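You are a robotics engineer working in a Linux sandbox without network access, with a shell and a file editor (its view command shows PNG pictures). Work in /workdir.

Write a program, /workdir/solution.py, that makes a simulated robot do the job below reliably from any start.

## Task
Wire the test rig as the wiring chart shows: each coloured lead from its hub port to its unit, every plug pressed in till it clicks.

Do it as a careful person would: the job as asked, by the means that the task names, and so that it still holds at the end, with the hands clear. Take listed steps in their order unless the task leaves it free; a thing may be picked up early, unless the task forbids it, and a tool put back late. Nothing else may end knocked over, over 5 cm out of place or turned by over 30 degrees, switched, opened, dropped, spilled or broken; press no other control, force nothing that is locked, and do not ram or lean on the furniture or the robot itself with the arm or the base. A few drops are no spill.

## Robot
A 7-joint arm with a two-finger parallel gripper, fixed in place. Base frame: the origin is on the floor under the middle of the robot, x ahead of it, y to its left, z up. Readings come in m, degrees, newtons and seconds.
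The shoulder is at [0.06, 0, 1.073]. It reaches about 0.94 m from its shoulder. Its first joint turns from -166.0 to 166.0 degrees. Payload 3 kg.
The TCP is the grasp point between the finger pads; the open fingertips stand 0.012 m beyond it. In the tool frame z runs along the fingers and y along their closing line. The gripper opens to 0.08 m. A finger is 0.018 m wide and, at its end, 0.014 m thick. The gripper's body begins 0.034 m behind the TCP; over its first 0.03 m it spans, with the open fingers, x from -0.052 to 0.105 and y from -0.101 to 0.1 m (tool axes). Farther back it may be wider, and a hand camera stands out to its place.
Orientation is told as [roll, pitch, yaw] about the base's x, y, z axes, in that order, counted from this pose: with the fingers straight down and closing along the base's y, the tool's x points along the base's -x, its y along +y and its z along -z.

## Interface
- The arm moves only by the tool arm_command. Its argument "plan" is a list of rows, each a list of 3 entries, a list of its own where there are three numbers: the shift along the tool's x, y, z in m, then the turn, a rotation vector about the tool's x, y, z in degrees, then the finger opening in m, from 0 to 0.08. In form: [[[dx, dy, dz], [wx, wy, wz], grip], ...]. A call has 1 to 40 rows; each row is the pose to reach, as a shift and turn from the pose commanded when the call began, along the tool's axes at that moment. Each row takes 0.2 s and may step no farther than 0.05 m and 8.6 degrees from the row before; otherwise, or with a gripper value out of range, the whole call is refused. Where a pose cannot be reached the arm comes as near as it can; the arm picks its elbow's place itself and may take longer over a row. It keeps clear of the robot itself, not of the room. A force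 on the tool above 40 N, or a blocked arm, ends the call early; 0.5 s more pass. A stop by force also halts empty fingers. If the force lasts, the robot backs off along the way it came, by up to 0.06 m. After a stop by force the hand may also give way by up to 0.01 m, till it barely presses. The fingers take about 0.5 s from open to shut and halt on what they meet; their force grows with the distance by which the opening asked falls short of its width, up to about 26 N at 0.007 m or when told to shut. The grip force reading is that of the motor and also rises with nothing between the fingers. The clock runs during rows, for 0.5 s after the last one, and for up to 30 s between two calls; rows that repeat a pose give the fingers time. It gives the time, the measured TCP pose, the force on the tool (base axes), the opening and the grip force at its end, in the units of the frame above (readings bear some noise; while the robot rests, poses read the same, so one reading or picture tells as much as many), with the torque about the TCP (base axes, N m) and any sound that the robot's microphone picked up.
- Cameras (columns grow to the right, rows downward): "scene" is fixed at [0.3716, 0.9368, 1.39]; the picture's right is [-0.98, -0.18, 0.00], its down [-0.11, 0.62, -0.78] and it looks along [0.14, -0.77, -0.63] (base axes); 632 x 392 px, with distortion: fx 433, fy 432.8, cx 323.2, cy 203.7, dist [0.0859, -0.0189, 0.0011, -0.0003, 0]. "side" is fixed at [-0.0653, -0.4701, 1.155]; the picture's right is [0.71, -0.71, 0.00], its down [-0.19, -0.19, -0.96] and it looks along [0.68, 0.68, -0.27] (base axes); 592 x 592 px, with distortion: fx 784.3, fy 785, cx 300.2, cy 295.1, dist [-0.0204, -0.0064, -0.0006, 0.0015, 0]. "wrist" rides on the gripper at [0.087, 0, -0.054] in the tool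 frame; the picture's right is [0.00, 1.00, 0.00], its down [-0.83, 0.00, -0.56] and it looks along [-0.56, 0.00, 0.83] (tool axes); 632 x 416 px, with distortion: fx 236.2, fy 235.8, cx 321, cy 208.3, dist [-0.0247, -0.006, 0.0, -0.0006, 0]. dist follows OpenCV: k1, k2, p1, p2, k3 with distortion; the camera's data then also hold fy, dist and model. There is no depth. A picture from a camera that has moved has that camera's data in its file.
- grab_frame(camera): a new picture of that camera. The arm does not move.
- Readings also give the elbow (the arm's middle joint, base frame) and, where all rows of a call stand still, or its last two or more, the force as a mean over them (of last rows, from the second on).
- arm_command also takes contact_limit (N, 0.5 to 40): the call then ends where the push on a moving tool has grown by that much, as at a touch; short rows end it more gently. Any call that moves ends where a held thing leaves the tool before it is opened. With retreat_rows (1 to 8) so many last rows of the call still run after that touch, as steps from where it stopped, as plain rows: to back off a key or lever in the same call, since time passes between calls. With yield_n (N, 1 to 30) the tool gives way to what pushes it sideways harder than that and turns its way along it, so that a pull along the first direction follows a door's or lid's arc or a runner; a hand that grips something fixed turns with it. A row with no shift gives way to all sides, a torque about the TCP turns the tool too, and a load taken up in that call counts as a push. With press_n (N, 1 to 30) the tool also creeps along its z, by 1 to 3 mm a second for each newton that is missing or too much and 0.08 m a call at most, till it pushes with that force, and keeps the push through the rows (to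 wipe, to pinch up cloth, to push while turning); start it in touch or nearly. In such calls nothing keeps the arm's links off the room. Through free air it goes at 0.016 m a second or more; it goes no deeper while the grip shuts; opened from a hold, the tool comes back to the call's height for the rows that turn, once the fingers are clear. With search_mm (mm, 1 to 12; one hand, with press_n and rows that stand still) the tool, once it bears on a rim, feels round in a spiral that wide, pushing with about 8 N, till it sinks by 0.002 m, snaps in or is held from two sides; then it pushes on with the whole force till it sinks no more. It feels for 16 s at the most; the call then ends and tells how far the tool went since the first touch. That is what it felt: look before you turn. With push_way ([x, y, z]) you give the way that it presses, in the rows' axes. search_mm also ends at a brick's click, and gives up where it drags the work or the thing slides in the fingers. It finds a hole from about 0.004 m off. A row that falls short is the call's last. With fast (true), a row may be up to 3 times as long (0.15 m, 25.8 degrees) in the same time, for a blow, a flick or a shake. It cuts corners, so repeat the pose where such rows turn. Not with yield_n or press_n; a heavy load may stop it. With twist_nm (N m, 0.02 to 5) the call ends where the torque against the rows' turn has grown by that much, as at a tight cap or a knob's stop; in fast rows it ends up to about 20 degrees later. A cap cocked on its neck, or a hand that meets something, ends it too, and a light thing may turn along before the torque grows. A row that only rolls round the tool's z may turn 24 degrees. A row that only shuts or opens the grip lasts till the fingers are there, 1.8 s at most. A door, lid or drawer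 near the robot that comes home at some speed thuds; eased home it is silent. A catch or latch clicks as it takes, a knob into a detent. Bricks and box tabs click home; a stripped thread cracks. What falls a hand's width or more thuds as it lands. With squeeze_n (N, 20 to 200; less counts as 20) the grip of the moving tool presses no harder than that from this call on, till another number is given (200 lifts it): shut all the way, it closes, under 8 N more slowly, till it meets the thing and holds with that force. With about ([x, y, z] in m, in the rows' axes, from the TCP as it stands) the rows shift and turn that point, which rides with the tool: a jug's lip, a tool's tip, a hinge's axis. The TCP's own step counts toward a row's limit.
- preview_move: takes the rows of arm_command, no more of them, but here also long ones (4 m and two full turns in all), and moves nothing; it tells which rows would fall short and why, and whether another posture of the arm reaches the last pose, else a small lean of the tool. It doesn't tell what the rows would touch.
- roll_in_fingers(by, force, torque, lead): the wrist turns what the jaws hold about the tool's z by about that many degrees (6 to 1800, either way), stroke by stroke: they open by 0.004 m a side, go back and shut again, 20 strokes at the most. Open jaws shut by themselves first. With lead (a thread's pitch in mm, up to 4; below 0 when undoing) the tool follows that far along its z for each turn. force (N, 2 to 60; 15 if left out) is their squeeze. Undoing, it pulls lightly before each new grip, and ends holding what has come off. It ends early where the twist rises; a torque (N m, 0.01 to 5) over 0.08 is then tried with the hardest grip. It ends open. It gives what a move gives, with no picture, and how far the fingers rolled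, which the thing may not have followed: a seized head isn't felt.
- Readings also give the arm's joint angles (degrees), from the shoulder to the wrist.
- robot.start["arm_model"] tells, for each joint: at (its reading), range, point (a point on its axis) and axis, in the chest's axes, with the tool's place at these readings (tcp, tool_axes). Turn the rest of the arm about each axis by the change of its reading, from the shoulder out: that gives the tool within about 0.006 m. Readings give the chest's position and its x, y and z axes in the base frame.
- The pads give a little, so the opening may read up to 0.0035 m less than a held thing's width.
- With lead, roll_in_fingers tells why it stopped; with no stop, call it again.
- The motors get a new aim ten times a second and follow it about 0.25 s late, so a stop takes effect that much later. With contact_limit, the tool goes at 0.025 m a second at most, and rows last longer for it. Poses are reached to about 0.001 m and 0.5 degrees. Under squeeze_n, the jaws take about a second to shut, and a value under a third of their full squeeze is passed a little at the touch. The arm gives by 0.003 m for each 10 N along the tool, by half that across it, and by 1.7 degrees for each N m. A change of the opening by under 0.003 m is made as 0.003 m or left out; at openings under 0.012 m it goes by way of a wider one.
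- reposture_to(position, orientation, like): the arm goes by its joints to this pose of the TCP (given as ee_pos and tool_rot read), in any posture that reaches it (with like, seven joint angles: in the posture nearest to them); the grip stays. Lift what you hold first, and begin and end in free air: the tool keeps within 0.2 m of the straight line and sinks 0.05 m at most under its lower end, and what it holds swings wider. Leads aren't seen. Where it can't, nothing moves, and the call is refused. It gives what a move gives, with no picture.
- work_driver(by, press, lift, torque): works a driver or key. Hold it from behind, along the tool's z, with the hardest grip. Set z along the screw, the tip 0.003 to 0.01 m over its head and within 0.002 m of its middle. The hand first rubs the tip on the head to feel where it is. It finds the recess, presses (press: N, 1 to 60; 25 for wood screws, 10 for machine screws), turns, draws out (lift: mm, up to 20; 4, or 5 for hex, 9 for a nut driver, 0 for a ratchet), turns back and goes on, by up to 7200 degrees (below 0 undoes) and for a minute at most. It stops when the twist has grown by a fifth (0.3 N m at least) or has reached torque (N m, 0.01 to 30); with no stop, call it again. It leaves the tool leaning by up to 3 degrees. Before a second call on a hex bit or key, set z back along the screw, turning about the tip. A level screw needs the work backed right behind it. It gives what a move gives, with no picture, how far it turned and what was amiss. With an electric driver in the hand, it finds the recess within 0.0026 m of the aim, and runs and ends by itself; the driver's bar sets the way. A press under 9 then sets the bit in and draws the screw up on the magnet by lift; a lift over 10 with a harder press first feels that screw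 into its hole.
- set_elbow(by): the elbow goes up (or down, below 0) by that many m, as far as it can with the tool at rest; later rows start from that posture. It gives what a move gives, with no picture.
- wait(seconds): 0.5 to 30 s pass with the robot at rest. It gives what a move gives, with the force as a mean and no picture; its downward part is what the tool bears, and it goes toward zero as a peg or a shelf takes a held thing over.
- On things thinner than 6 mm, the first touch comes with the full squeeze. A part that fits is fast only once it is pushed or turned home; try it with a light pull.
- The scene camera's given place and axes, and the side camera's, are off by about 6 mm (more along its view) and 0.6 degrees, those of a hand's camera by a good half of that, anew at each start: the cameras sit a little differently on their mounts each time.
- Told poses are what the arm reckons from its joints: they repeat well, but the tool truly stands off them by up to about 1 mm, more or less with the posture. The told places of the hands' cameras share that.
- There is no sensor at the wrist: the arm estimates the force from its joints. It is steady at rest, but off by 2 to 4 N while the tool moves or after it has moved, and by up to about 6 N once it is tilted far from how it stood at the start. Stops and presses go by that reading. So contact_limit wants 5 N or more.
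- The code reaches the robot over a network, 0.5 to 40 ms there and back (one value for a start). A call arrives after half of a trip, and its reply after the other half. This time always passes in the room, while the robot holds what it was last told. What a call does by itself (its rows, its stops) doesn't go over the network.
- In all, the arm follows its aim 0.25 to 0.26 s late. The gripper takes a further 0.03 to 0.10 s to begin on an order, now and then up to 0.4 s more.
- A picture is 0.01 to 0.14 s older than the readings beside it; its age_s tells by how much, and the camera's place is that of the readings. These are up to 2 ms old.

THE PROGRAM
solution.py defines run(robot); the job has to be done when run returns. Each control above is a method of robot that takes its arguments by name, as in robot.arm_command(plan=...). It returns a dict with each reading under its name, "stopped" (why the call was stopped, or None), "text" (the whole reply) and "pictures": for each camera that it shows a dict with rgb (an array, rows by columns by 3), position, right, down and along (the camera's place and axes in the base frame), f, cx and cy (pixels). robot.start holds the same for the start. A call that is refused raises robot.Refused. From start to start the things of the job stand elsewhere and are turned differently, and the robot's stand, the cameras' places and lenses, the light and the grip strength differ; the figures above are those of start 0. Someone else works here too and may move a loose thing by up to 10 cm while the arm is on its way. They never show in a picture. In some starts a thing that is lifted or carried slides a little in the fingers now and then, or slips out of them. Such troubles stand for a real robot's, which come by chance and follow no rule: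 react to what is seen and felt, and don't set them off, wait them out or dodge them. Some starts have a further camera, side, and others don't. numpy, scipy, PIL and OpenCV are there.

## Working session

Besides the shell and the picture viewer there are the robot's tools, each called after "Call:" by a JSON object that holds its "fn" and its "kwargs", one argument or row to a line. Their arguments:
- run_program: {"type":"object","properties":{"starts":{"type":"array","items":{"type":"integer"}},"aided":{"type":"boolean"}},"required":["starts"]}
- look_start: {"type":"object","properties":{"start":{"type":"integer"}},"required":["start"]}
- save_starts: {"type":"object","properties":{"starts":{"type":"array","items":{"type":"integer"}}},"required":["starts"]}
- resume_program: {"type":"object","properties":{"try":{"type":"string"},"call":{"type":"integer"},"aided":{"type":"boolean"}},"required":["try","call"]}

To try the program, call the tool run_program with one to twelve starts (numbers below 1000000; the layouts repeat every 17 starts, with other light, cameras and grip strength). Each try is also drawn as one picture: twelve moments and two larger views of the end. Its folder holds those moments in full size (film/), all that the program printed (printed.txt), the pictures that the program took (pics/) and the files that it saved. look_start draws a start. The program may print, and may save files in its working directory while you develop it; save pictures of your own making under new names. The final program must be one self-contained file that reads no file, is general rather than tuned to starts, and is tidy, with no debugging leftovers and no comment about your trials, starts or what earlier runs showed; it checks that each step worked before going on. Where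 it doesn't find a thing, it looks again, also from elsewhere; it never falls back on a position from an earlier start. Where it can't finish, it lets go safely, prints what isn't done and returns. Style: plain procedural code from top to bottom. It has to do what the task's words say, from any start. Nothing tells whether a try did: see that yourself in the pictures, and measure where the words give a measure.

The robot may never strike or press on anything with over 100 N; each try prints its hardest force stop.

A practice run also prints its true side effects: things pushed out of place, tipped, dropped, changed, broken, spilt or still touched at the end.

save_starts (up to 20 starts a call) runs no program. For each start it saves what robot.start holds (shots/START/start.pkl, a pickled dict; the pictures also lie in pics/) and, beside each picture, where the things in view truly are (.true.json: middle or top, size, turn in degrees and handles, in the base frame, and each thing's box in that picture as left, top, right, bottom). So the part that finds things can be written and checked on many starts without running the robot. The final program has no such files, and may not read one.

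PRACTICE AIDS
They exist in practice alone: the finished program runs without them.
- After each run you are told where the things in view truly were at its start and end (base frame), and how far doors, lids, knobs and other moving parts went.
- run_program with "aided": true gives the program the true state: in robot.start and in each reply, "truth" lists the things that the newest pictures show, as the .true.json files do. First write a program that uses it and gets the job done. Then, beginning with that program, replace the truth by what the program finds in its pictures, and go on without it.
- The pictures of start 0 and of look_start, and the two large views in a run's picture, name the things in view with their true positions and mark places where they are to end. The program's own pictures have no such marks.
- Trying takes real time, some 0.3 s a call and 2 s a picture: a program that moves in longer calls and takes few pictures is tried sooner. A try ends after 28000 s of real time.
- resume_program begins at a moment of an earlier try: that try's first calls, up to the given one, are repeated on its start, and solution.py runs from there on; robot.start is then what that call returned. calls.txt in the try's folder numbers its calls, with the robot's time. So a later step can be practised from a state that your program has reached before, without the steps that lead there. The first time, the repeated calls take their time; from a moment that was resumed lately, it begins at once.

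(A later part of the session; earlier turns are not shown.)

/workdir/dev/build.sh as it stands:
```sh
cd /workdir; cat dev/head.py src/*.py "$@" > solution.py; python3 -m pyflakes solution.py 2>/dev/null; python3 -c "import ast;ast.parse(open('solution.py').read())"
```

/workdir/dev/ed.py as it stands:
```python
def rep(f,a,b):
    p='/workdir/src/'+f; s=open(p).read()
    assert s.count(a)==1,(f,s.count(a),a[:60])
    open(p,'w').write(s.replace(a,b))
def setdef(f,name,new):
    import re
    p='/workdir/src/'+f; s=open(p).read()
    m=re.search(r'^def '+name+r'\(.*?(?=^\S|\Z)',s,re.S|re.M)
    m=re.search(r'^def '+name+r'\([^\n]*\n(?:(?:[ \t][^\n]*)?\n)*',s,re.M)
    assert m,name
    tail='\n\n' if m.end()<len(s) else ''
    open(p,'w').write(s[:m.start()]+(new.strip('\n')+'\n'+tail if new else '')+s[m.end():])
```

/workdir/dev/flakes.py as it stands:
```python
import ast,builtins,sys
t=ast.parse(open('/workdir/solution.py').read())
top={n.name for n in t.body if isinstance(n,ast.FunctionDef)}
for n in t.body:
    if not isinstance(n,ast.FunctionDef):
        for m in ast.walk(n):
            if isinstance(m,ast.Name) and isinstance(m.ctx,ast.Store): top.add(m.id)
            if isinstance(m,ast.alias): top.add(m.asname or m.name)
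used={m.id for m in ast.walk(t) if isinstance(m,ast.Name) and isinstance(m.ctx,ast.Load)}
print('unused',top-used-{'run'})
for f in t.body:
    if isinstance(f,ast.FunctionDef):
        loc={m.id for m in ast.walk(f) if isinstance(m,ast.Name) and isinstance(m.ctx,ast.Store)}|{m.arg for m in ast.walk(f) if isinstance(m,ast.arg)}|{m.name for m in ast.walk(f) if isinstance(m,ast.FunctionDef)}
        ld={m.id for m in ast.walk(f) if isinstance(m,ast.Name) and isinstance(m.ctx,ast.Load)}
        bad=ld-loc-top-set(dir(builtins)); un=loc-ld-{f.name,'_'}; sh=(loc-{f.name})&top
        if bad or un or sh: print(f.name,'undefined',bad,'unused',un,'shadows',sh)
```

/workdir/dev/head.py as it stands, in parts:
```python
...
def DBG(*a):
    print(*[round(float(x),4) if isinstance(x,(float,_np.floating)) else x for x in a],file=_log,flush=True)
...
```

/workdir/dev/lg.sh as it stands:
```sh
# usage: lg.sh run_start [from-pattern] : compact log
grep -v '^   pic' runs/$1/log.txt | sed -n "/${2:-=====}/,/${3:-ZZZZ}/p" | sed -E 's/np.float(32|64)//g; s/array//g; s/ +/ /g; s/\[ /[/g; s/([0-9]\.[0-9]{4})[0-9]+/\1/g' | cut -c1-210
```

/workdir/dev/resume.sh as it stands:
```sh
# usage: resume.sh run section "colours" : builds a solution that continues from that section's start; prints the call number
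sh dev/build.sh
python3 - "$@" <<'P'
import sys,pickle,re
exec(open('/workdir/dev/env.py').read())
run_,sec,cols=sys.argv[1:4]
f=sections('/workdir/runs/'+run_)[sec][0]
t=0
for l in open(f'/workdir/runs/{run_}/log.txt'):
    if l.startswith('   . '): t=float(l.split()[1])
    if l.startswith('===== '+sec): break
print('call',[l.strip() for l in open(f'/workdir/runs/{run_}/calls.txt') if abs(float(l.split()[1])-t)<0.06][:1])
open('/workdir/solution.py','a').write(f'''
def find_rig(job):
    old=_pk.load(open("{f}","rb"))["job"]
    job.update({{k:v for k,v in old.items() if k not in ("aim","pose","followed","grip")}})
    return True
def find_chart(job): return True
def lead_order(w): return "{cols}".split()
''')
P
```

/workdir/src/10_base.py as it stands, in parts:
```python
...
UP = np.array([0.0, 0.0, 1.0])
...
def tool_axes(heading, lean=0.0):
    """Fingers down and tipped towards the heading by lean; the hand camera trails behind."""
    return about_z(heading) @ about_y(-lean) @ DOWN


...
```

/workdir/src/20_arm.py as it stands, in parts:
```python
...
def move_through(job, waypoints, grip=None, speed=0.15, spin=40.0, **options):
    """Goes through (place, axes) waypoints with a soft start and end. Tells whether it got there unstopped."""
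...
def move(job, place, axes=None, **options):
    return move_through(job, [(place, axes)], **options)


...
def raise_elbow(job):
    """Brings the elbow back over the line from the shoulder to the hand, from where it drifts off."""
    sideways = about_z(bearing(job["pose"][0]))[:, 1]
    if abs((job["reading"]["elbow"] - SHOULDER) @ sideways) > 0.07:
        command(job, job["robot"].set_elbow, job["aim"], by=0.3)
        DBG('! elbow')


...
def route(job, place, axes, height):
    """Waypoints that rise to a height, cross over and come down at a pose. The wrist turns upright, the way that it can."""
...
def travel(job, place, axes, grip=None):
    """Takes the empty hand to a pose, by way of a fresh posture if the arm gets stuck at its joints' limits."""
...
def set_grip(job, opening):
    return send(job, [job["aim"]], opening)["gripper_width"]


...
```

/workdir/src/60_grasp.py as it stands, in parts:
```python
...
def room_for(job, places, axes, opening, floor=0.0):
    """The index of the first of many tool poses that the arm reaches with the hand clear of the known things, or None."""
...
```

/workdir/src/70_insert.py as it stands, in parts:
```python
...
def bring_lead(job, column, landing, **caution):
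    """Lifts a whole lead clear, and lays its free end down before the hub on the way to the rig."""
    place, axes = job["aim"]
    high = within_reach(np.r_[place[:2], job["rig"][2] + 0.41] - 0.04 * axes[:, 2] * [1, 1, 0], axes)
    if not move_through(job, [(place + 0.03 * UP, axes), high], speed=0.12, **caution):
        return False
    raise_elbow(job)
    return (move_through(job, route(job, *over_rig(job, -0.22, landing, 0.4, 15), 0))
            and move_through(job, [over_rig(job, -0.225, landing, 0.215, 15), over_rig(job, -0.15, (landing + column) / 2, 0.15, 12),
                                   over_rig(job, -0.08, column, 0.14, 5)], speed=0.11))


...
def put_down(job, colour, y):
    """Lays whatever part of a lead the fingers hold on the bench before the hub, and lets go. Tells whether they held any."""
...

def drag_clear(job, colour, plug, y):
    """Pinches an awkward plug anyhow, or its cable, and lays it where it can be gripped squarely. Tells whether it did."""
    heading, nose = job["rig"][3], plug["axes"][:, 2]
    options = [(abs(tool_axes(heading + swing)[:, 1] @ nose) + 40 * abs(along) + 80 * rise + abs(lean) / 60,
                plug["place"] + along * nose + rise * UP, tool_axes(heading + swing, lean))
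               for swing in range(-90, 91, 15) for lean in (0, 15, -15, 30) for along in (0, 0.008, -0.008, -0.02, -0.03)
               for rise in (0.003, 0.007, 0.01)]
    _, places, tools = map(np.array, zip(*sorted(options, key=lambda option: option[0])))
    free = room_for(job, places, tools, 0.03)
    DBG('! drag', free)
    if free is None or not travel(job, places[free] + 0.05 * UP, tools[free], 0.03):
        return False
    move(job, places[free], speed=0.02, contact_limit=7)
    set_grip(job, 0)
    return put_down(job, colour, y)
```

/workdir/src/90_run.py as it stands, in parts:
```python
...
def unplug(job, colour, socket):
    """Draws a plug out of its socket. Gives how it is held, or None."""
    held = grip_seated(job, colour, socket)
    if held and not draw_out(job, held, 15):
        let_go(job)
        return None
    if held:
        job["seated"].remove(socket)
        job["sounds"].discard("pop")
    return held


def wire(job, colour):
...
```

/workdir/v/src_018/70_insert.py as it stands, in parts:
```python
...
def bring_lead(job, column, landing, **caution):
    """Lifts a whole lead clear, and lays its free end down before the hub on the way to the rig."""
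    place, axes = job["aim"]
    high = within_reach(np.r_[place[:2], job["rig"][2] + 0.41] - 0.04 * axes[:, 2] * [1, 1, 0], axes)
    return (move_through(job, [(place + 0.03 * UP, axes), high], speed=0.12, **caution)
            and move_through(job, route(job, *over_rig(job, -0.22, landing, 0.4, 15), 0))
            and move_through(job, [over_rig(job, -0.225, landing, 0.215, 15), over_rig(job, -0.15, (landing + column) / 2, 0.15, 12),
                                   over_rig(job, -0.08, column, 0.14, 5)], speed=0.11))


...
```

View /workdir/v/a.png

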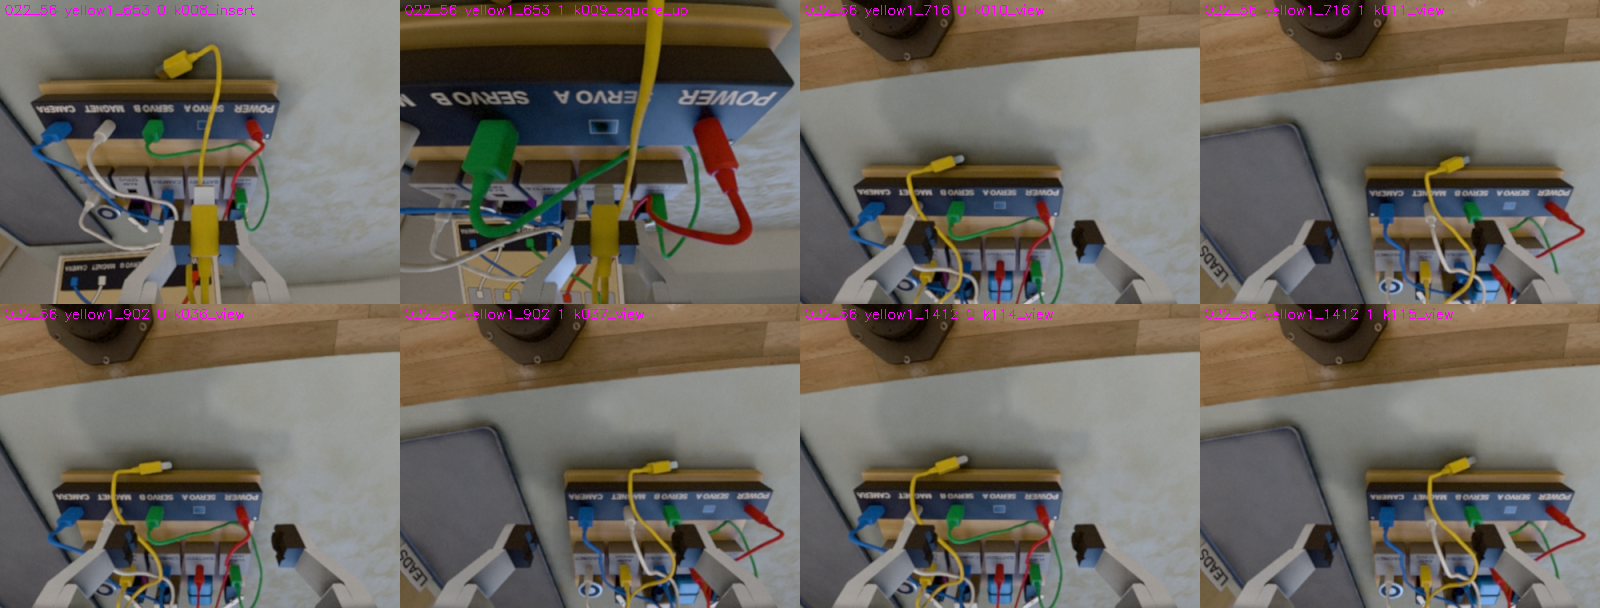

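```bash
cd /workdir && cat > /tmp/e.py <<'EOF'
exec(open('/workdir/dev/ed.py').read())
rep('70_insert.py','''    if not move_through(job, [(place + 0.03 * UP, axes), high], speed=0.12, **caution):
        return False
    raise_elbow(job)
    return (move_through(job, route(''','''    return (move_through(job, [(place + 0.03 * UP, axes), high], speed=0.12, **caution)
            and move_through(job, route(''')
rep('90_run.py','''        job["sounds"].discard("pop")
''','''        job["sounds"].discard("pop")
        move_through(job, [(job["aim"][0] + 0.03 * UP, None), (job["aim"][0] + 0.08 * UP, tool_axes(job["rig"][3]))], contact_limit=8)
        raise_elbow(job)
''')
setdef('70_insert.py','drag_clear','''
def drag_clear(job, colour, plug, y):
    """Pinches an awkward plug or its cable, from the sides or else from its ends, and lays it clear. Tells whether it did."""
    heading, nose = job["rig"][3], plug["axes"][:, 2]
    tools = [tool_axes(heading + swing, lean) for swing in range(-90, 91, 15) for lean in (0, 15, -15, 30)]
    for opening, askew, shifts in ((0.03, 0.55, (0, 0.008, -0.008, -0.02, -0.03)), (0.07, 1, (0, -0.008))):
        options = [(abs(tool[:, 1] @ nose) + 40 * abs(along) + 80 * rise + 4 * tool[2, 2], plug["place"] + along * nose + rise * UP, tool)
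                   for tool in tools if abs(tool[:, 1] @ nose) <= askew for along in shifts for rise in (-0.002, 0.003, 0.007, 0.01)]
        _, places, axes = map(np.array, zip(*sorted(options, key=lambda option: option[0])))
        free = room_for(job, places, axes, opening)
        DBG('! drag', opening, free)
        if free is not None and travel(job, places[free] + 0.05 * UP, axes[free], opening):
            if not move(job, places[free], speed=0.02, contact_limit=7):
                move(job, job["pose"][0] + 0.002 * UP)
            set_grip(job, 0)
            return put_down(job, colour, y)
    return False
''')
EOF
python3 /tmp/e.py; sh dev/resume.sh 022_start56 yellow1_716 yellow
```

```text
call ['455 716.0 s arm_command']
```

Call:
{"fn": "resume_program", "kwargs": {
  "try": "022_start56",
  "call": 455,
  "aided": true
}}

```text
start 56: the program ran to its end; ended at 940 s after 146 calls; force stops 1, the hardest at 40 N; side effects: none; picture: runs/023_start56/film.png
truly, at the start (base frame, m): red lead middle [0.671, 0.007, 0.757]; red plug middle [0.689, 0.108, 0.76], turned -178.0 degrees; red plug middle [0.645, 0.106, 0.76], turned -178.0 degrees; yellow lead middle [0.425, -0.002, 0.757]; yellow plug middle [0.443, 0.1, 0.76], turned -178.0 degrees; yellow plug middle [0.399, 0.098, 0.76], turned -178.0 degrees; green lead middle [0.753, 0.01, 0.757]; green plug middle [0.771, 0.113, 0.76], turned -178.0 degrees; green plug middle [0.727, 0.111, 0.76], turned -178.0 degrees; white lead middle [0.507, 0.001, 0.757]; white plug middle [0.525, 0.104, 0.76], turned -178.0 degrees; white plug middle [0.481, 0.102, 0.76], turned -178.0 degrees; blue lead middle [0.589, 0.004, 0.757]; blue plug middle [0.607, 0.105, 0.759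], turned -178.0 degrees; blue plug middle [0.563, 0.103, 0.759], turned -178.0 degrees; test rig middle [0.573, 0.331, 0.785], turned -96.0 degrees
truly, at the end (base frame, m): red lead middle [0.595, 0.407, 0.828]; red plug middle [0.504, 0.442, 0.807], turned 173.0 degrees; red plug middle [0.605, 0.379, 0.806], turned -96.0 degrees; yellow lead middle [0.574, 0.343, 0.839]; yellow plug middle [0.595, 0.276, 0.805], turned -95.0 degrees; yellow plug middle [0.501, 0.39, 0.805], turned -96.0 degrees; green lead middle [0.563, 0.423, 0.81]; green plug middle [0.495, 0.339, 0.805], turned -95.0 degrees; green plug middle [0.611, 0.431, 0.805], turned -94.0 degrees; white lead middle [0.578, 0.295, 0.846]; white plug middle [0.59, 0.225, 0.804], turned -63.0 degrees; white plug middle [0.49, 0.287, 0.804], turned 65.0 degrees; blue lead middle [0.585, 0.277, 0.826]; blue plug middle [0.485, 0.236, 0.807], turned 83.0 degrees; blue plug middle [0.601, 0.329, 0.807], turned -96.0 degrees; test rig middle [0.573, 0.331, 0.785], turned -96.0 degrees
```

```bash
cd /workdir && python3 dev/sm.py 023_start56 | cut -c1-300
```

```text
# 023_start56
 716 yellow1_716 !again nograsp !again nograsp !drag 0.03 None !drag 0.07 291 nograsp nograsp !drag 0.03 None !drag 0.07 334 look0.75 r0.94 c3.1 side0 a60 |90/12 w30 f3.8 w20 f-1.5 in(0,0) R R R R R NF@884 R NF@895
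 898 yellow1_898 look0.74 r0.44 c2.0 side1 a44 |0/28 w1 f-0.5 in(0,0) <snap16> !doubts {6: -0.06} end 940.2
```

```bash
cd /workdir && sh dev/lg.sh 023_start56 "^held" yellow1_898 | grep -vE '^(fit|track|lean)' | cut -c1-150 | head -64
```

```text
held {'colour': 'yellow', 'side': 0, 'pivot': ([-0.0016, 0. , 0.0057]), 'angle': (60.0099), 'length': (0.0322)}
 true picked yellow rig [-0.1643 0.0101 -0.0344] tool [0.0046 0.0002 0.0103] yaw 162 tilt 87
 . 823.7 [-0.115 0.0514 0.0799] [-0.1, -10.1, -5.8] F [-1.2 -1.9 -0.1] w 0.0123 30.8 q [22, 20, 21, 127, -30, 30, 74] 
stance 90 12
 . 825.8 [-0.029 0.0515 0.057 ] [0.2, -28.0, -5.8] F [-0.2 -0.1 0.5] w 0.0123 30.9 q [32, 28, 6, 118, -62, 24, 98] 
 true carried yellow rig [-0.0296 0.0514 0.0456] tool [0.0054 0.0001 0.0101] yaw 180 tilt 47
 . 827.6 [-0.0292 0.0516 0.0228] [0.1, -28.0, -5.7] F [-0.7 0.8 2.8] w 0.0123 31.3 q [33, 32, 3, 116, -66, 22, 103] 
 . 828.9 [-0.0294 0.0517 0.0229] [0.0, -28.0, -5.8] F [-0.6 0.8 2.8] w 0.013 4.5 q [33, 32, 3, 116, -66, 22, 103] 
 . 831.8 [-0.0569 0.0523 0.0318] [0.1, -12.3, -5.9] F [3.9 -0.2 3.6] w 0.013 5.0 q [20, 31, 19, 118, -40, 28, 78] 
 . 832.7 [-0.057 0.0521 0.0318] [0.2, -12.4, -5.9] F [3.7 -0.2 3.7] w 0.0123 31.0 q [20, 31, 19, 118, -41, 27, 78] 
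 true wiped yellow rig [-0.0497 0.0515 0.0226] tool [-0.0051 -0.0006 0.0105] yaw 180 tilt 30
 . 834.1 [-0.0563 0.0517 0.0492] [0.1, -12.3, -5.9] F [-0.4 -0. -0.3] w 0.0123 31.3 q [19, 29, 20, 119, -38, 29, 76] 
 . 838.0 [-0.0942 0.0494 0.0385] [0.0, -12.2, 84.3] F [0.7 -0.9 2.4] w 0.0123 31.1 q [-6, 36, 44, 125, -38, 24, -19] 
 . 838.9 [-0.0941 0.0493 0.0355] [0.0, -12.2, 84.3] F [-0.4 -0.4 2.1] w 0.0123 30.6 q [-6, 36, 43, 125, -38, 23, -19] 
 . 839.9 [-0.0939 0.0493 0.0338] [-0.1, -12.2, 84.3] F [-0.9 -0.9 4.4] w 0.0123 30.9 q [-6, 36, 43, 125, -38, 23, -19] 
 . 840.8 [-0.0938 0.0495 0.0337] [-0.1, -12.2, 84.3] F [-1.5 -1.7 9.2] w 0.0123 31.3 q [-5, 36, 43, 125, -38, 23, -19] 
felt 3.832
 . 841.5 [-0.0939 0.0493 0.0354] [0.0, -12.2, 84.3] F [-0.2 -0.6 1.1] w 0.0123 31.2 q [-6, 36, 43, 125, -38, 23, -19] 
 . 845.7 [-0.046 0.0521 0.0536] [0.3, -28.3, -5.8] F [-0.9 -0.7 1.7] w 0.0123 31.0 q [31, 27, 7, 120, -65, 24, 102] 
 true carried yellow rig [-0.0365 0.0518 0.0466] tool [-0.0049 -0.0004 0.0106] yaw 180 tilt 14
 . 847.3 [-0.0461 0.0523 0.0257] [0.3, -28.1, -5.8] F [1.3 0.3 8.5] w 0.0123 30.7 q [33, 31, 5, 118, -69, 23, 106] 
 . 848.9 [-0.0459 0.0527 0.0272] [0.2, -28.0, -5.7] F [1. 0.3 4.6] w 0.013 4.6 q [32, 30, 6, 118, -68, 23, 106] 
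 . 851.4 [-0.0576 0.0519 0.025 ] [0.0, -12.3, -5.7] F [0.9 0.9 -0.9] w 0.013 4.8 q [19, 32, 20, 118, -42, 28, 79] 
 . 852.4 [-0.0574 0.0518 0.025 ] [0.5, -12.1, -5.8] F [0.5 1.2 -0.9] w 0.0123 30.9 q [19, 32, 20, 118, -42, 27, 79] 
 true wiped yellow rig [-0.0466 0.0518 0.0146] tool [-0.0084 -0.0001 0.0124] yaw 182 tilt 20
 . 853.7 [-0.0562 0.0516 0.0454] [0.5, -12.1, -5.8] F [-1.5 1.3 -0.2] w 0.0123 30.7 q [18, 29, 21, 119, -40, 29, 77] 
 . 857.9 [-0.094 0.0497 0.0353] [-0.1, -12.2, 83.8] F [-0.4 -1.4 3.8] w 0.0123 31.2 q [-7, 37, 44, 125, -40, 24, -17] 
 . 858.8 [-0.0939 0.0499 0.0352] [-0.1, -12.3, 83.8] F [-1.2 -2.4 8.5] w 0.0123 31.1 q [-7, 37, 44, 125, -40, 24, -17] 
felt -1.5
 . 859.6 [-0.0938 0.0494 0.0373] [-0.1, -12.2, 84.3] F [-2. -0.7 0.8] w 0.0123 31.2 q [-7, 37, 45, 125, -40, 24, -18] 
 . 860.5 [-0.0787 0.0496 0.0372] [0.0, -12.2, 84.3] F [-0.6 -1.2 0.4] w 0.0123 31.2 q [-7, 38, 45, 122, -39, 25, -20] 
 . 861.5 [-0.0791 0.0498 0.0333] [0.0, -12.2, 84.3] F [-1.7 -1.1 3.7] w 0.0123 30.9 q [-7, 38, 44, 122, -39, 25, -19] 
 . 862.4 [-0.0792 0.0498 0.0332] [-0.1, -12.3, 84.3] F [-3.2 -4.2 12.9] w 0.0123 30.8 q [-7, 38, 44, 122, -40, 25, -19] 
 . 863.4 [-0.0794 0.0497 0.0302] [0.0, -12.3, 84.2] F [-2.1 -4.4 11.6] w 0.0125 30.8 q [-6, 39, 44, 122, -40, 25, -19] 
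ENTERED 0 0
 . 864.3 [-0.0794 0.0498 0.0301] [-0.1, -12.4, 84.3] F [-3.2 -5.1 20.6] w 0.0123 31.4 q [-6, 39, 43, 122, -40, 24, -19] 
 . 865.2 [-0.0793 0.0498 0.03 ] [-0.1, -12.5, 84.4] F [-4.2 -4.1 23. ] w 0.0123 30.9 q [-7, 39, 44, 122, -40, 24, -19] 
 . 866.2 [-0.0794 0.0498 0.03 ] [-0.2, -12.7, 84.4] F [-2.6 -3. 24.6] w 0.0123 31.1 q [-6, 39, 43, 122, -40, 24, -19] 
 . 868.5 [-0.0792 0.0497 0.0295] [-0.2, -12.9, 84.3] F [-1.4 -2. 25.2] w 0.0123 31.4 q [-6, 39, 43, 122, -40, 24, -19] 
 true rocked yellow rig [-0.0795 0.0596 0.0196] tool [-0.0075 0.0003 0.0119] yaw -90 tilt 22
 . 869.4 [-0.0792 0.0497 0.0295] [-0.2, -12.8, 84.4] F [-2.4 -3.4 29.7] w 0.0123 30.9 q [-6, 39, 43, 122, -40, 24, -19] 
 . 871.8 [-0.0791 0.049 0.0283] [-0.3, -13.1, 84.5] F [-2.9 -2.4 26.2] w 0.0123 30.6 q [-7, 39, 44, 122, -41, 23, -19] 
 true rocked yellow rig [-0.0795 0.0596 0.0196] tool [-0.0084 0.0005 0.0109] yaw -90 tilt 21
 . 872.7 [-0.0791 0.049 0.0282] [-0.3, -13.1, 84.5] F [-4.2 -3.6 31. ] w 0.0123 30.9 q [-7, 39, 44, 122, -41, 23, -19] 
 . 875.0 [-0.0792 0.0483 0.0262] [-0.5, -13.1, 84.4] F [-2.5 -6.4 25.9] w 0.0125 31.4 q [-6, 39, 43, 123, -41, 23, -18] 
 true rocked yellow rig [-0.0793 0.0576 0.0196] tool [-0.0076 0.0002 0.0085] yaw -90 tilt 18
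 . 876.0 [-0.0792 0.0483 0.0262] [-0.6, -13.0, 84.4] F [-3.4 -7.5 30.9] w 0.0125 30.5 q [-6, 39, 43, 123, -41, 23, -18] 
 . 878.3 [-0.0797 0.0469 0.0233] [-0.5, -12.9, 84.4] F [-1.3 -7.7 24.9] w 0.0125 30.4 q [-6, 39, 42, 123, -41, 23, -19] 
 true rocked yellow rig [-0.0792 0.0566 0.0196] tool [-0.0086 -0.0004 0.0058] yaw -90 tilt 13
 . 879.2 [-0.0796 0.0469 0.0233] [-0.5, -13.0, 84.5] F [-3.4 -6.8 31.3] w 0.0125 31.2 q [-6, 39, 42, 123, -41, 22, -19] 
 . 881.6 [-0.0794 0.0456 0.0182] [-0.4, -13.0, 84.3] F [-3.6 -7.9 19.6] w 0.0125 31.0 q [-6, 40, 42, 123, -42, 22, -18] 
 true rocked yellow rig [-0.079 0.0546 0.0176] tool [-0.0087 -0.0004 0.0026] yaw -90 tilt 7
 . 882.5 [-0.0794 0.0455 0.0181] [-0.6, -13.1, 84.4] F [-4.1 -7.7 30. ] w 0.0125 30.8 q [-6, 40, 42, 123, -42, 22, -18] 
 . 884.1 [-0.0794 0.045 0.0145] [-0.2, -12.0, 84.1] F [-3.5 -2.1 2.1] w 0.0125 30.8 q [-5, 40, 41, 122, -42, 23, -17] 
NOT FOLLOWED stopped in row 6: the force on the tool passed its limit at 40 N (the readings are from after the stop); the commanded pose is now the me
 true rocked yellow rig [-0.0798 0.0525 0.0156] tool [-0.0077 0.0005 0.0005] yaw -90 tilt 3
 . 885.0 [-0.0794 0.0451 0.0145] [-0.3, -12.0, 84.3] F [1. -3.9 4.2] w 0.0125 30.6 q [-5, 40, 41, 122, -42, 23, -18] 
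 . 887.4 [-0.0814 0.0468 0.039 ] [-0.2, -12.1, 84.6] F [-1.7 -0.3 0.2] w 0.0125 31.5 q [-8, 37, 45, 123, -39, 25, -19] 
 . 890.9 [-0.1003 0.0523 0.0993] [0.1, -10.1, -5.4] F [0.1 -0.3 -0.9] w 0.0125 30.8 q [14, 20, 29, 125, -31, 33, 73] 
 . 893.2 [-0.1501 0.0041 0.0196] [-0.1, -0.3, -5.5] F [-0.6 -0.8 1.2] w 0.0125 30.5 q [12, 24, 28, 134, -27, 26, 68] 
 . 895.6 [-0.1503 0.0042 -0.0168] [-0.1, -0.3, -5.6] F [-0. 1.2 2. ] w 0.0125 31.2 q [14, 29, 24, 133, -33, 22, 73] 
NOT FOLLOWED stopped in row 2: the force on the tool changed by as much as was asked; the commanded pose now lies on the row's line, as far along as t
 . 896.3 [-0.1496 0.0045 -0.0162] [0.0, -0.4, -5.6] F [-0.6 1. 1.5] w 0.0245 0.1 q [14, 29, 24, 132, -33, 22, 73] 
 . 898.0 [-0.1501 0.0038 0.0646] [-0.1, -0.3, -5.6] F [0.7 1.1 -1.8] w 0.0245 0.0 q [7, 17, 34, 136, -20, 30, 63] 
```

```bash
cd /workdir && sh dev/build.sh && python3 dev/flakes.py | grep -v "undefined set() unused set()"
```

```text
unused {'SCENE'}
```

Call:
{"fn": "run_program", "kwargs": {
  "starts": [101,109,111,112,113,114,115,116,126,134,138,141],
  "aided": true
}}

```text
start 101: the program ran to its end; ended at 542 s after 380 calls; force stops 0; side effects: none; picture: runs/024_start101/film.png
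truly, at the start (base frame, m): red lead middle [0.764, 0.015, 0.757]; red plug middle [0.785, 0.116, 0.76], turned -179.0 degrees; red plug middle [0.741, 0.115, 0.76], turned -179.0 degrees; yellow lead middle [0.519, 0.012, 0.757]; yellow plug middle [0.539, 0.114, 0.76], turned -179.0 degrees; yellow plug middle [0.495, 0.114, 0.76], turned -179.0 degrees; green lead middle [0.847, 0.017, 0.757]; green plug middle [0.867, 0.119, 0.76], turned -179.0 degrees; green plug middle [0.823, 0.118, 0.76], turned -179.0 degrees; white lead middle [0.601, 0.013, 0.757]; white plug middle [0.621, 0.116, 0.76], turned -179.0 degrees; white plug middle [0.577, 0.115, 0.76], turned -179.0 degrees; blue lead middle [0.682, 0.015, 0.757]; blue plug middle [0.703, 0.115, 0.759], turned -179.0 degrees; blue plug middle [0.659, 0.114, 0.759], turned -179.0 degrees; leads tray middle [0.682, 0.038, 0.77], turned -179.0 degrees
truly, at the end (base frame, m): red lead middle [0.686, 0.431, 0.831]; red plug middle [0.6, 0.44, 0.807], turned 120.0 degrees; red plug middle [0.713, 0.405, 0.806], turned -80.0 degrees; yellow lead middle [0.695, 0.347, 0.831]; yellow plug middle [0.731, 0.303, 0.804], turned -81.0 degrees; yellow plug middle [0.609, 0.388, 0.805], turned 100.0 degrees; green lead middle [0.698, 0.409, 0.825]; green plug middle [0.617, 0.336, 0.805], turned 100.0 degrees; green plug middle [0.705, 0.457, 0.805], turned -80.0 degrees; white lead middle [0.698, 0.311, 0.845]; white plug middle [0.739, 0.251, 0.804], turned -50.0 degrees; white plug middle [0.626, 0.285, 0.804], turned 100.0 degrees; blue lead middle [0.671, 0.326, 0.818]; blue plug middle [0.634, 0.233, 0.807], turned -80.0 degrees; blue plug middle [0.722, 0.354, 0.807], turned -79.0 degrees; test rig middle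 [0.694, 0.349, 0.785], turned -80.0 degrees

start 109: the program ran to its end; ended at 582 s after 405 calls; force stops 0; side effects: none; picture: runs/024_start109/film.png
truly, at the start (base frame, m): red lead middle [0.62, -0.386, 0.757]; red plug middle [0.705, -0.328, 0.76], turned 136.0 degrees; red plug middle [0.673, -0.298, 0.76], turned 136.0 degrees; yellow lead middle [0.442, -0.216, 0.757]; yellow plug middle [0.528, -0.158, 0.76], turned 136.0 degrees; yellow plug middle [0.496, -0.127, 0.76], turned 136.0 degrees; green lead middle [0.68, -0.442, 0.757]; green plug middle [0.766, -0.384, 0.76], turned 136.0 degrees; green plug middle [0.734, -0.353, 0.76], turned 136.0 degrees; white lead middle [0.501, -0.273, 0.757]; white plug middle [0.588, -0.214, 0.76], turned 136.0 degrees; white plug middle [0.556, -0.184, 0.76], turned 136.0 degrees; blue lead middle [0.561, -0.329, 0.757]; blue plug middle [0.646, -0.272, 0.759], turned 136.0 degrees; blue plug middle [0.614, -0.242, 0.759], turned 136.0 degrees; leads tray middle [0.577, -0.312, 0.77], turned 136.0 degrees
truly, at the end (base frame, m): red lead middle [0.846, -0.026, 0.832]; red plug middle [0.771, 0.022, 0.807], turned 116.0 degrees; red plug middle [0.857, -0.061, 0.806], turned -107.0 degrees; yellow lead middle [0.815, -0.108, 0.831]; yellow plug middle [0.825, -0.16, 0.805], turned -108.0 degrees; yellow plug middle [0.756, -0.028, 0.805], turned 72.0 degrees; green lead middle [0.846, -0.05, 0.826]; green plug middle [0.739, -0.078, 0.805], turned 72.0 degrees; green plug middle [0.873, -0.011, 0.805], turned -108.0 degrees; white lead middle [0.772, -0.206, 0.814]; white plug middle [0.809, -0.209, 0.804], turned -78.0 degrees; white plug middle [0.724, -0.128,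 0.804], turned -109.0 degrees; blue lead middle [0.782, -0.106, 0.817]; blue plug middle [0.707, -0.177, 0.808], turned -107.0 degrees; blue plug middle [0.841, -0.111, 0.807], turned -106.0 degrees; test rig middle [0.814, -0.102, 0.785], turned -108.0 degrees

start 111: the program ran to its end; ended at 668 s after 494 calls; force stops 0; side effects: none; picture: runs/024_start111/film.png
truly, at the start (base frame, m): red lead middle [0.769, 0.047, 0.757]; red plug middle [0.797, 0.146, 0.76], turned 176.0 degrees; red plug middle [0.753, 0.148, 0.76], turned 177.0 degrees; yellow lead middle [0.524, 0.063, 0.757]; yellow plug middle [0.552, 0.163, 0.76], turned 177.0 degrees; yellow plug middle [0.508, 0.165, 0.76], turned 176.0 degrees; green lead middle [0.851, 0.042, 0.757]; green plug middle [0.879, 0.143, 0.76], turned 177.0 degrees; green plug middle [0.835, 0.145, 0.76], turned 176.0 degrees; white lead middle [0.605, 0.057, 0.757]; white plug middle [0.634, 0.158, 0.76], turned 176.0 degrees; white plug middle [0.59, 0.161, 0.76], turned 177.0 degrees; blue lead middle [0.687, 0.052, 0.757]; blue plug middle [0.715, 0.151, 0.759], turned 177.0 degrees; blue plug middle [0.671, 0.153, 0.759], turned 176.0 degrees; leads tray middle [0.689, 0.076, 0.77], turned 177.0 degrees
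truly, at the end (base frame, m): red lead middle [0.649, 0.463, 0.832]; red plug middle [0.56, 0.469, 0.807], turned 142.0 degrees; red plug middle [0.675, 0.437, 0.806], turned -78.0 degrees; yellow lead middle [0.662, 0.377, 0.831]; yellow plug middle [0.695, 0.336, 0.805], turned -79.0 degrees; yellow plug middle [0.572, 0.417, 0.807], turned 101.0 degrees; green lead middle [0.607, 0.452, 0.817]; green plug middle [0.581, 0.366, 0.805], turned 101.0 degrees; green plug middle [0.665, 0.489, 0.805], turned -78.0 degrees; white lead middle [0.685, 0.339, 0.844]; white plug middle [0.705, 0.284, 0.804], turned -49.0 degrees; white plug middle [0.591, 0.315, 0.804], turned 101.0 degrees; blue lead middle [0.636, 0.361, 0.82]; blue plug middle [0.6, 0.263, 0.807], turned -79.0 degrees; blue plug middle [0.685, 0.386, 0.807], turned -77.0 degrees; test rig middle [0.658, 0.381, 0.785], turned -79.0 degrees

start 112: the program ran to its end; ended at 607 s after 434 calls; force stops 0; side effects: none; picture: runs/024_start112/film.png
truly, at the start (base frame, m): red lead middle [0.753, 0.127, 0.757]; red plug middle [0.773, 0.228, 0.76], turned -179.0 degrees; red plug middle [0.729, 0.227, 0.76], turned -179.0 degrees; yellow lead middle [0.507, 0.123, 0.757]; yellow plug middle [0.527, 0.225, 0.76], turned -179.0 degrees; yellow plug middle [0.483, 0.224, 0.76], turned -179.0 degrees; green lead middle [0.835, 0.129, 0.757]; green plug middle [0.855, 0.231, 0.76], turned -179.0 degrees; green plug middle [0.811, 0.231, 0.76], turned -179.0 degrees; white lead middle [0.589, 0.124, 0.757]; white plug middle [0.609, 0.227, 0.76], turned -179.0 degrees; white plug middle [0.565, 0.226, 0.76], turned -179.0 degrees; blue lead middle [0.671, 0.126, 0.757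]; blue plug middle [0.691, 0.226, 0.759], turned -179.0 degrees; blue plug middle [0.647, 0.225, 0.759], turned -179.0 degrees; leads tray middle [0.671, 0.149, 0.77], turned -179.0 degrees
truly, at the end (base frame, m): red lead middle [0.681, 0.518, 0.832]; red plug middle [0.599, 0.545, 0.807], turned 132.0 degrees; red plug middle [0.702, 0.486, 0.806], turned -93.0 degrees; yellow lead middle [0.676, 0.428, 0.83]; yellow plug middle [0.696, 0.383, 0.805], turned -94.0 degrees; yellow plug middle [0.597, 0.492, 0.805], turned 87.0 degrees; green lead middle [0.682, 0.492, 0.824]; green plug middle [0.593, 0.44, 0.805], turned 87.0 degrees; green plug middle [0.705, 0.538, 0.805], turned -93.0 degrees; white lead middle [0.683, 0.385, 0.833]; white plug middle [0.693, 0.33, 0.804], turned -62.0 degrees; white plug middle [0.591, 0.389, 0.804], turned 41.0 degrees; blue lead middle [0.681, 0.383, 0.825]; blue plug middle [0.586, 0.337, 0.807], turned 86.0 degrees; blue plug middle [0.699, 0.434, 0.807], turned -93.0 degrees; test rig middle [0.671, 0.436, 0.785], turned -93.0 degrees

start 113: the program ran to its end; ended at 739 s after 531 calls; force stops 0; side effects: none; picture: runs/024_start113/film.png
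truly, at the start (base frame, m): red lead middle [0.76, 0.093, 0.757]; red plug middle [0.782, 0.193, 0.76], turned 180.0 degrees; red plug middle [0.738, 0.194, 0.76], turned 180.0 degrees; yellow lead middle [0.514, 0.095, 0.757]; yellow plug middle [0.536, 0.196, 0.76], turned 180.0 degrees; yellow plug middle [0.492, 0.197, 0.76], turned 180.0 degrees; green lead middle [0.842, 0.093, 0.757]; green plug middle [0.864, 0.195, 0.76], turned 180.0 degrees; green plug middle [0.82, 0.195, 0.76], turned 180.0 degrees; white lead middle [0.596, 0.094, 0.757]; white plug middle [0.618, 0.197, 0.76], turned 180.0 degrees; white plug middle [0.574, 0.197, 0.76], turned 180.0 degrees; blue lead middle [0.678, 0.094, 0.757]; blue plug middle [0.7, 0.194, 0.759], turned 180.0 degrees; blue plug middle [0.656, 0.194, 0.759], turned 180.0 degrees
truly, at the end (base frame, m): red lead middle [0.677, 0.513, 0.834]; red plug middle [0.588, 0.528, 0.807], turned 138.0 degrees; red plug middle [0.698, 0.484, 0.806], turned -85.0 degrees; yellow lead middle [0.687, 0.467, 0.855]; yellow plug middle [0.592, 0.476, 0.805], turned -86.0 degrees; yellow plug middle [0.706, 0.381, 0.805], turned -85.0 degrees; green lead middle [0.649, 0.516, 0.81]; green plug middle [0.596, 0.424, 0.805], turned -85.0 degrees; green plug middle [0.694, 0.536, 0.805], turned -84.0 degrees; white lead middle [0.689, 0.395, 0.85]; white plug middle [0.71, 0.329, 0.804], turned -55.0 degrees; white plug middle [0.601, 0.373, 0.804], turned 94.0 degrees; blue lead middle [0.687, 0.377, 0.822]; blue plug middle [0.603, 0.32, 0.808], turned 95.0 degrees; blue plug middle [0.702, 0.433, 0.807], turned -86.0 degrees; test rig middle [0.674, 0.43, 0.785], turned -86.0 degrees

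start 114: the program ran to its end; ended at 531 s after 368 calls; force stops 0; side effects: none; picture: runs/024_start114/film.png
truly, at the start (base frame, m): red lead middle [0.709, 0.041, 0.757]; red plug middle [0.729, 0.142, 0.76], turned -179.0 degrees; red plug middle [0.685, 0.141, 0.76], turned -179.0 degrees; yellow lead middle [0.463, 0.037, 0.757]; yellow plug middle [0.483, 0.139, 0.76], turned -179.0 degrees; yellow plug middle [0.439, 0.138, 0.76], turned -179.0 degrees; green lead middle [0.791, 0.043, 0.757]; green plug middle [0.811, 0.145, 0.76], turned -179.0 degrees; green plug middle [0.767, 0.144, 0.76], turned -179.0 degrees; white lead middle [0.545, 0.038, 0.757]; white plug middle [0.565, 0.141, 0.76], turned -179.0 degrees; white plug middle [0.521, 0.14, 0.76], turned -179.0 degrees; blue lead middle [0.626, 0.04, 0.757]; blue plug middle [0.647, 0.14, 0.759], turned -179.0 degrees; blue plug middle [0.603, 0.139, 0.759], turned -179.0 degrees; test rig middle [0.631, 0.361, 0.785], turned -100.0 degrees
truly, at the end (base frame, m): red lead middle [0.648, 0.439, 0.817]; red plug middle [0.57, 0.477, 0.807], turned 170.0 degrees; red plug middle [0.667, 0.407, 0.806], turned -99.0 degrees; yellow lead middle [0.634, 0.356, 0.83]; yellow plug middle [0.649, 0.306, 0.805], turned -100.0 degrees; yellow plug middle [0.562, 0.425, 0.805], turned 80.0 degrees; green lead middle [0.625, 0.452, 0.811]; green plug middle [0.553, 0.374, 0.805], turned -99.0 degrees; green plug middle [0.675, 0.459, 0.805], turned -99.0 degrees; white lead middle [0.638, 0.311, 0.832]; white plug middle [0.64, 0.254, 0.804], turned -68.0 degrees; white plug middle [0.544, 0.323, 0.804], turned 35.0 degrees; blue lead middle [0.637, 0.309, 0.824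]; blue plug middle [0.534, 0.272, 0.808], turned 80.0 degrees; blue plug middle [0.658, 0.358, 0.808], turned -100.0 degrees; test rig middle [0.63, 0.361, 0.785], turned -100.0 degrees

start 115: the program ran to its end; ended at 2004 s after 1189 calls; force stops 0; side effects: none; picture: runs/024_start115/film.png
truly, at the start (base frame, m): red lead middle [0.621, 0.134, 0.757]; red plug middle [0.646, 0.233, 0.76], turned 178.0 degrees; red plug middle [0.602, 0.235, 0.76], turned 178.0 degrees; yellow lead middle [0.375, 0.142, 0.757]; yellow plug middle [0.4, 0.243, 0.76], turned 178.0 degrees; yellow plug middle [0.356, 0.244, 0.76], turned 178.0 degrees; green lead middle [0.703, 0.131, 0.757]; green plug middle [0.728, 0.233, 0.76], turned 178.0 degrees; green plug middle [0.684, 0.234, 0.76], turned 178.0 degrees; white lead middle [0.457, 0.139, 0.757]; white plug middle [0.482, 0.241, 0.76], turned 178.0 degrees; white plug middle [0.438, 0.242, 0.76], turned 178.0 degrees; blue lead middle [0.539, 0.137, 0.757]; blue plug middle [0.564, 0.236, 0.759], turned 178.0 degrees; blue plug middle [0.52, 0.237, 0.759], turned 178.0 degrees
truly, at the end (base frame, m): red lead middle [0.51, 0.553, 0.832]; red plug middle [0.536, 0.549, 0.806], turned -61.0 degrees; red plug middle [0.418, 0.543, 0.807], turned 118.0 degrees; yellow lead middle [0.508, 0.452, 0.82]; yellow plug middle [0.443, 0.498, 0.805], turned 119.0 degrees; yellow plug middle [0.586, 0.458, 0.805], turned -61.0 degrees; green lead middle [0.534, 0.526, 0.838]; green plug middle [0.467, 0.453, 0.805], turned 119.0 degrees; green plug middle [0.511, 0.594, 0.805], turned -62.0 degrees; white lead middle [0.571, 0.434, 0.836]; white plug middle [0.611, 0.412, 0.804], turned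 -32.0 degrees; white plug middle [0.494, 0.407, 0.804], turned 119.0 degrees; blue lead middle [0.571, 0.452, 0.818]; blue plug middle [0.519, 0.361, 0.807], turned 120.0 degrees; blue plug middle [0.561, 0.504, 0.807], turned -59.0 degrees; test rig middle [0.537, 0.49, 0.785], turned -61.0 degrees

start 116: the program ran to its end; ended at 559 s after 397 calls; force stops 0; side effects: none; picture: runs/024_start116/film.png
truly, at the start (base frame, m): red lead middle [0.761, 0.103, 0.757]; red plug middle [0.775, 0.205, 0.76], turned -175.0 degrees; red plug middle [0.731, 0.201, 0.76], turned -175.0 degrees; yellow lead middle [0.516, 0.082, 0.757]; yellow plug middle [0.529, 0.185, 0.76], turned -175.0 degrees; yellow plug middle [0.485, 0.181, 0.76], turned -175.0 degrees; green lead middle [0.843, 0.11, 0.757]; green plug middle [0.856, 0.214, 0.76], turned -175.0 degrees; green plug middle [0.812, 0.21, 0.76], turned -175.0 degrees; white lead middle [0.598, 0.089, 0.757]; white plug middle [0.611, 0.193, 0.76], turned -175.0 degrees; white plug middle [0.567, 0.189, 0.76], turned -175.0 degrees; blue lead middle [0.679, 0.096, 0.757]; blue plug middle [0.693, 0.197, 0.759], turned -175.0 degrees; blue plug middle [0.649, 0.194, 0.759], turned -175.0 degrees; test rig middle [0.695, 0.433, 0.785], turned -84.0 degrees
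truly, at the end (base frame, m): red lead middle [0.685, 0.511, 0.833]; red plug middle [0.605, 0.529, 0.807], turned 101.0 degrees; red plug middle [0.715, 0.488, 0.809], turned -83.0 degrees; yellow lead middle [0.701, 0.423, 0.832]; yellow plug middle [0.729, 0.384, 0.805], turned -84.0 degrees; yellow plug middle [0.612, 0.476, 0.805], turned 96.0 degrees; green lead middle [0.695, 0.466, 0.824]; green plug middle [0.617, 0.424, 0.805], turned 96.0 degrees; green plug middle [0.711, 0.54, 0.805], turned -83.0 degrees; white lead middle [0.719, 0.388, 0.841]; white plug middle [0.734, 0.333, 0.804], turned -53.0 degrees; white plug middle [0.623, 0.373, 0.804], turned 142.0 degrees; blue lead middle [0.685, 0.394, 0.82]; blue plug middle [0.628, 0.32, 0.807], turned -83.0 degrees; blue plug middle [0.723, 0.436, 0.807], turned -83.0 degrees; test rig middle [0.695, 0.433, 0.785], turned -84.0 degrees

start 126: the program ran to its end; ended at 553 s after 392 calls; force stops 0; side effects: none; picture: runs/024_start126/film.png
truly, at the start (base frame, m): red lead middle [0.62, -0.386, 0.757]; red plug middle [0.705, -0.328, 0.76], turned 136.0 degrees; red plug middle [0.673, -0.298, 0.76], turned 136.0 degrees; yellow lead middle [0.442, -0.216, 0.757]; yellow plug middle [0.528, -0.158, 0.76], turned 136.0 degrees; yellow plug middle [0.496, -0.127, 0.76], turned 136.0 degrees; green lead middle [0.68, -0.442, 0.757]; green plug middle [0.766, -0.384, 0.76], turned 136.0 degrees; green plug middle [0.734, -0.353, 0.76], turned 136.0 degrees; white lead middle [0.501, -0.273, 0.757]; white plug middle [0.588, -0.214, 0.76], turned 136.0 degrees; white plug middle [0.556, -0.184, 0.76], turned 136.0 degrees; blue lead middle [0.561, -0.329, 0.757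]; blue plug middle [0.646, -0.272, 0.759], turned 136.0 degrees; blue plug middle [0.614, -0.242, 0.759], turned 136.0 degrees
truly, at the end (base frame, m): red lead middle [0.847, -0.025, 0.832]; red plug middle [0.771, 0.022, 0.807], turned 116.0 degrees; red plug middle [0.857, -0.061, 0.806], turned -107.0 degrees; yellow lead middle [0.816, -0.11, 0.831]; yellow plug middle [0.825, -0.159, 0.805], turned -108.0 degrees; yellow plug middle [0.756, -0.028, 0.805], turned 72.0 degrees; green lead middle [0.838, -0.058, 0.828]; green plug middle [0.74, -0.077, 0.805], turned 72.0 degrees; green plug middle [0.873, -0.011, 0.805], turned -108.0 degrees; white lead middle [0.802, -0.149, 0.833]; white plug middle [0.809, -0.209, 0.804], turned -78.0 degrees; white plug middle [0.724, -0.127, 0.804], turned 72.0 degrees; blue lead middle [0.785, -0.108, 0.818]; blue plug middle [0.707, -0.177, 0.807], turned -107.0 degrees; blue plug middle [0.841, -0.11, 0.807], turned -106.0 degrees; test rig middle [0.814, -0.102, 0.785], turned -108.0 degrees

start 134: the program ran to its end; ended at 2698 s after 1507 calls; force stops 0; side effects: none; picture: runs/024_start134/film.png
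truly, at the start (base frame, m): red lead middle [0.708, 0.067, 0.757]; red plug middle [0.732, 0.167, 0.76], turned 179.0 degrees; red plug middle [0.688, 0.167, 0.76], turned 179.0 degrees; yellow lead middle [0.462, 0.071, 0.757]; yellow plug middle [0.486, 0.172, 0.76], turned 179.0 degrees; yellow plug middle [0.442, 0.173, 0.76], turned 179.0 degrees; green lead middle [0.79, 0.066, 0.757]; green plug middle [0.814, 0.167, 0.76], turned 179.0 degrees; green plug middle [0.77, 0.168, 0.76], turned 179.0 degrees; white lead middle [0.544, 0.069, 0.757]; white plug middle [0.568, 0.172, 0.76], turned 179.0 degrees; white plug middle [0.524, 0.172, 0.76], turned 179.0 degrees; blue lead middle [0.626, 0.068, 0.757]; blue plug middle [0.65, 0.168, 0.759], turned 179.0 degrees; blue plug middle [0.606, 0.168, 0.759], turned 179.0 degrees
truly, at the end (base frame, m): red lead middle [0.653, 0.514, 0.828]; red plug middle [0.589, 0.571, 0.807], turned -172.0 degrees; red plug middle [0.652, 0.471, 0.806], turned -120.0 degrees; yellow lead middle [0.582, 0.452, 0.809]; yellow plug middle [0.597, 0.383, 0.805], turned -123.0 degrees; yellow plug middle [0.562, 0.528, 0.806], turned 58.0 degrees; green lead middle [0.615, 0.491, 0.832]; green plug middle [0.534, 0.483, 0.804], turned 58.0 degrees; green plug middle [0.679, 0.515, 0.804], turned -122.0 degrees; white lead middle [0.511, 0.38, 0.818]; white plug middle [0.507, 0.439, 0.804], turned -69.0 degrees; white plug middle [0.569, 0.339, 0.804], turned -58.0 degrees; blue lead middle [0.58, 0.39, 0.82]; blue plug middle [0.479, 0.395, 0.808], turned 57.0 degrees; blue plug middle [0.624, 0.427, 0.807], turned -121.0 degrees; test rig middle [0.6, 0.442, 0.785], turned -122.0 degrees

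start 138: the program ran to its end; ended at 662 s after 436 calls; force stops 0; side effects: none; picture: runs/024_start138/film.png
truly, at the start (base frame, m): red lead middle [0.772, 0.024, 0.757]; red plug middle [0.791, 0.124, 0.76], turned -179.0 degrees; red plug middle [0.748, 0.123, 0.76], turned -179.0 degrees; yellow lead middle [0.526, 0.018, 0.757]; yellow plug middle [0.546, 0.12, 0.76], turned -179.0 degrees; yellow plug middle [0.502, 0.119, 0.76], turned -179.0 degrees; green lead middle [0.854, 0.026, 0.757]; green plug middle [0.873, 0.128, 0.76], turned -179.0 degrees; green plug middle [0.829, 0.127, 0.76], turned -179.0 degrees; white lead middle [0.608, 0.02, 0.757]; white plug middle [0.627, 0.123, 0.76], turned -179.0 degrees; white plug middle [0.584, 0.122, 0.76], turned -179.0 degrees; blue lead middle [0.69, 0.022, 0.757]; blue plug middle [0.71, 0.122, 0.759], turned -179.0 degrees; blue plug middle [0.666, 0.121, 0.759], turned -179.0 degrees; test rig middle [0.669, 0.339, 0.785], turned -77.0 degrees
truly, at the end (base frame, m): red lead middle [0.653, 0.418, 0.816]; red plug middle [0.568, 0.422, 0.807], turned -173.0 degrees; red plug middle [0.684, 0.396, 0.806], turned -76.0 degrees; yellow lead middle [0.671, 0.337, 0.83]; yellow plug middle [0.708, 0.295, 0.805], turned -76.0 degrees; yellow plug middle [0.581, 0.371, 0.805], turned 103.0 degrees; green lead middle [0.671, 0.399, 0.825]; green plug middle [0.593, 0.32, 0.805], turned 104.0 degrees; green plug middle [0.672, 0.447, 0.805], turned -76.0 degrees; white lead middle [0.678, 0.306, 0.844]; white plug middle [0.721, 0.244, 0.804], turned -45.0 degrees; white plug middle [0.605, 0.27, 0.804], turned 103.0 degrees; blue lead middle [0.649, 0.316, 0.819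]; blue plug middle [0.616, 0.219, 0.808], turned -76.0 degrees; blue plug middle [0.696, 0.345, 0.807], turned -75.0 degrees; test rig middle [0.669, 0.339, 0.785], turned -77.0 degrees

start 141: the program ran to its end; ended at 630 s after 420 calls; force stops 0; side effects: none; picture: runs/024_start141/film.png
truly, at the start (base frame, m): red lead middle [0.671, 0.007, 0.757]; red plug middle [0.689, 0.108, 0.76], turned -178.0 degrees; red plug middle [0.645, 0.106, 0.76], turned -178.0 degrees; yellow lead middle [0.425, -0.002, 0.757]; yellow plug middle [0.443, 0.1, 0.76], turned -178.0 degrees; yellow plug middle [0.399, 0.098, 0.76], turned -178.0 degrees; green lead middle [0.753, 0.01, 0.757]; green plug middle [0.771, 0.113, 0.76], turned -178.0 degrees; green plug middle [0.727, 0.111, 0.76], turned -178.0 degrees; white lead middle [0.507, 0.001, 0.757]; white plug middle [0.525, 0.104, 0.76], turned -178.0 degrees; white plug middle [0.481, 0.102, 0.76], turned -178.0 degrees; blue lead middle [0.589, 0.004, 0.757]; blue plug middle [0.607, 0.105, 0.759], turned -178.0 degrees; blue plug middle [0.563, 0.103, 0.759], turned -178.0 degrees; leads tray middle [0.588, 0.027, 0.77], turned -178.0 degrees
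truly, at the end (base frame, m): red lead middle [0.589, 0.409, 0.814]; red plug middle [0.505, 0.442, 0.807], turned 173.0 degrees; red plug middle [0.606, 0.38, 0.806], turned -95.0 degrees; yellow lead middle [0.593, 0.359, 0.864]; yellow plug middle [0.501, 0.39, 0.805], turned -96.0 degrees; yellow plug middle [0.595, 0.276, 0.805], turned -96.0 degrees; green lead middle [0.562, 0.421, 0.809]; green plug middle [0.495, 0.339, 0.805], turned -95.0 degrees; green plug middle [0.611, 0.431, 0.805], turned -95.0 degrees; white lead middle [0.578, 0.292, 0.848]; white plug middle [0.59, 0.224, 0.804], turned -64.0 degrees; white plug middle [0.49, 0.287, 0.804], turned 39.0 degrees; blue lead middle [0.576, 0.275, 0.821]; blue plug middle [0.483, 0.235, 0.808], turned 84.0 degrees; blue plug middle [0.6, 0.328, 0.807], turned -95.0 degrees; test rig middle [0.573, 0.331, 0.785], turned -96.0 degrees
```

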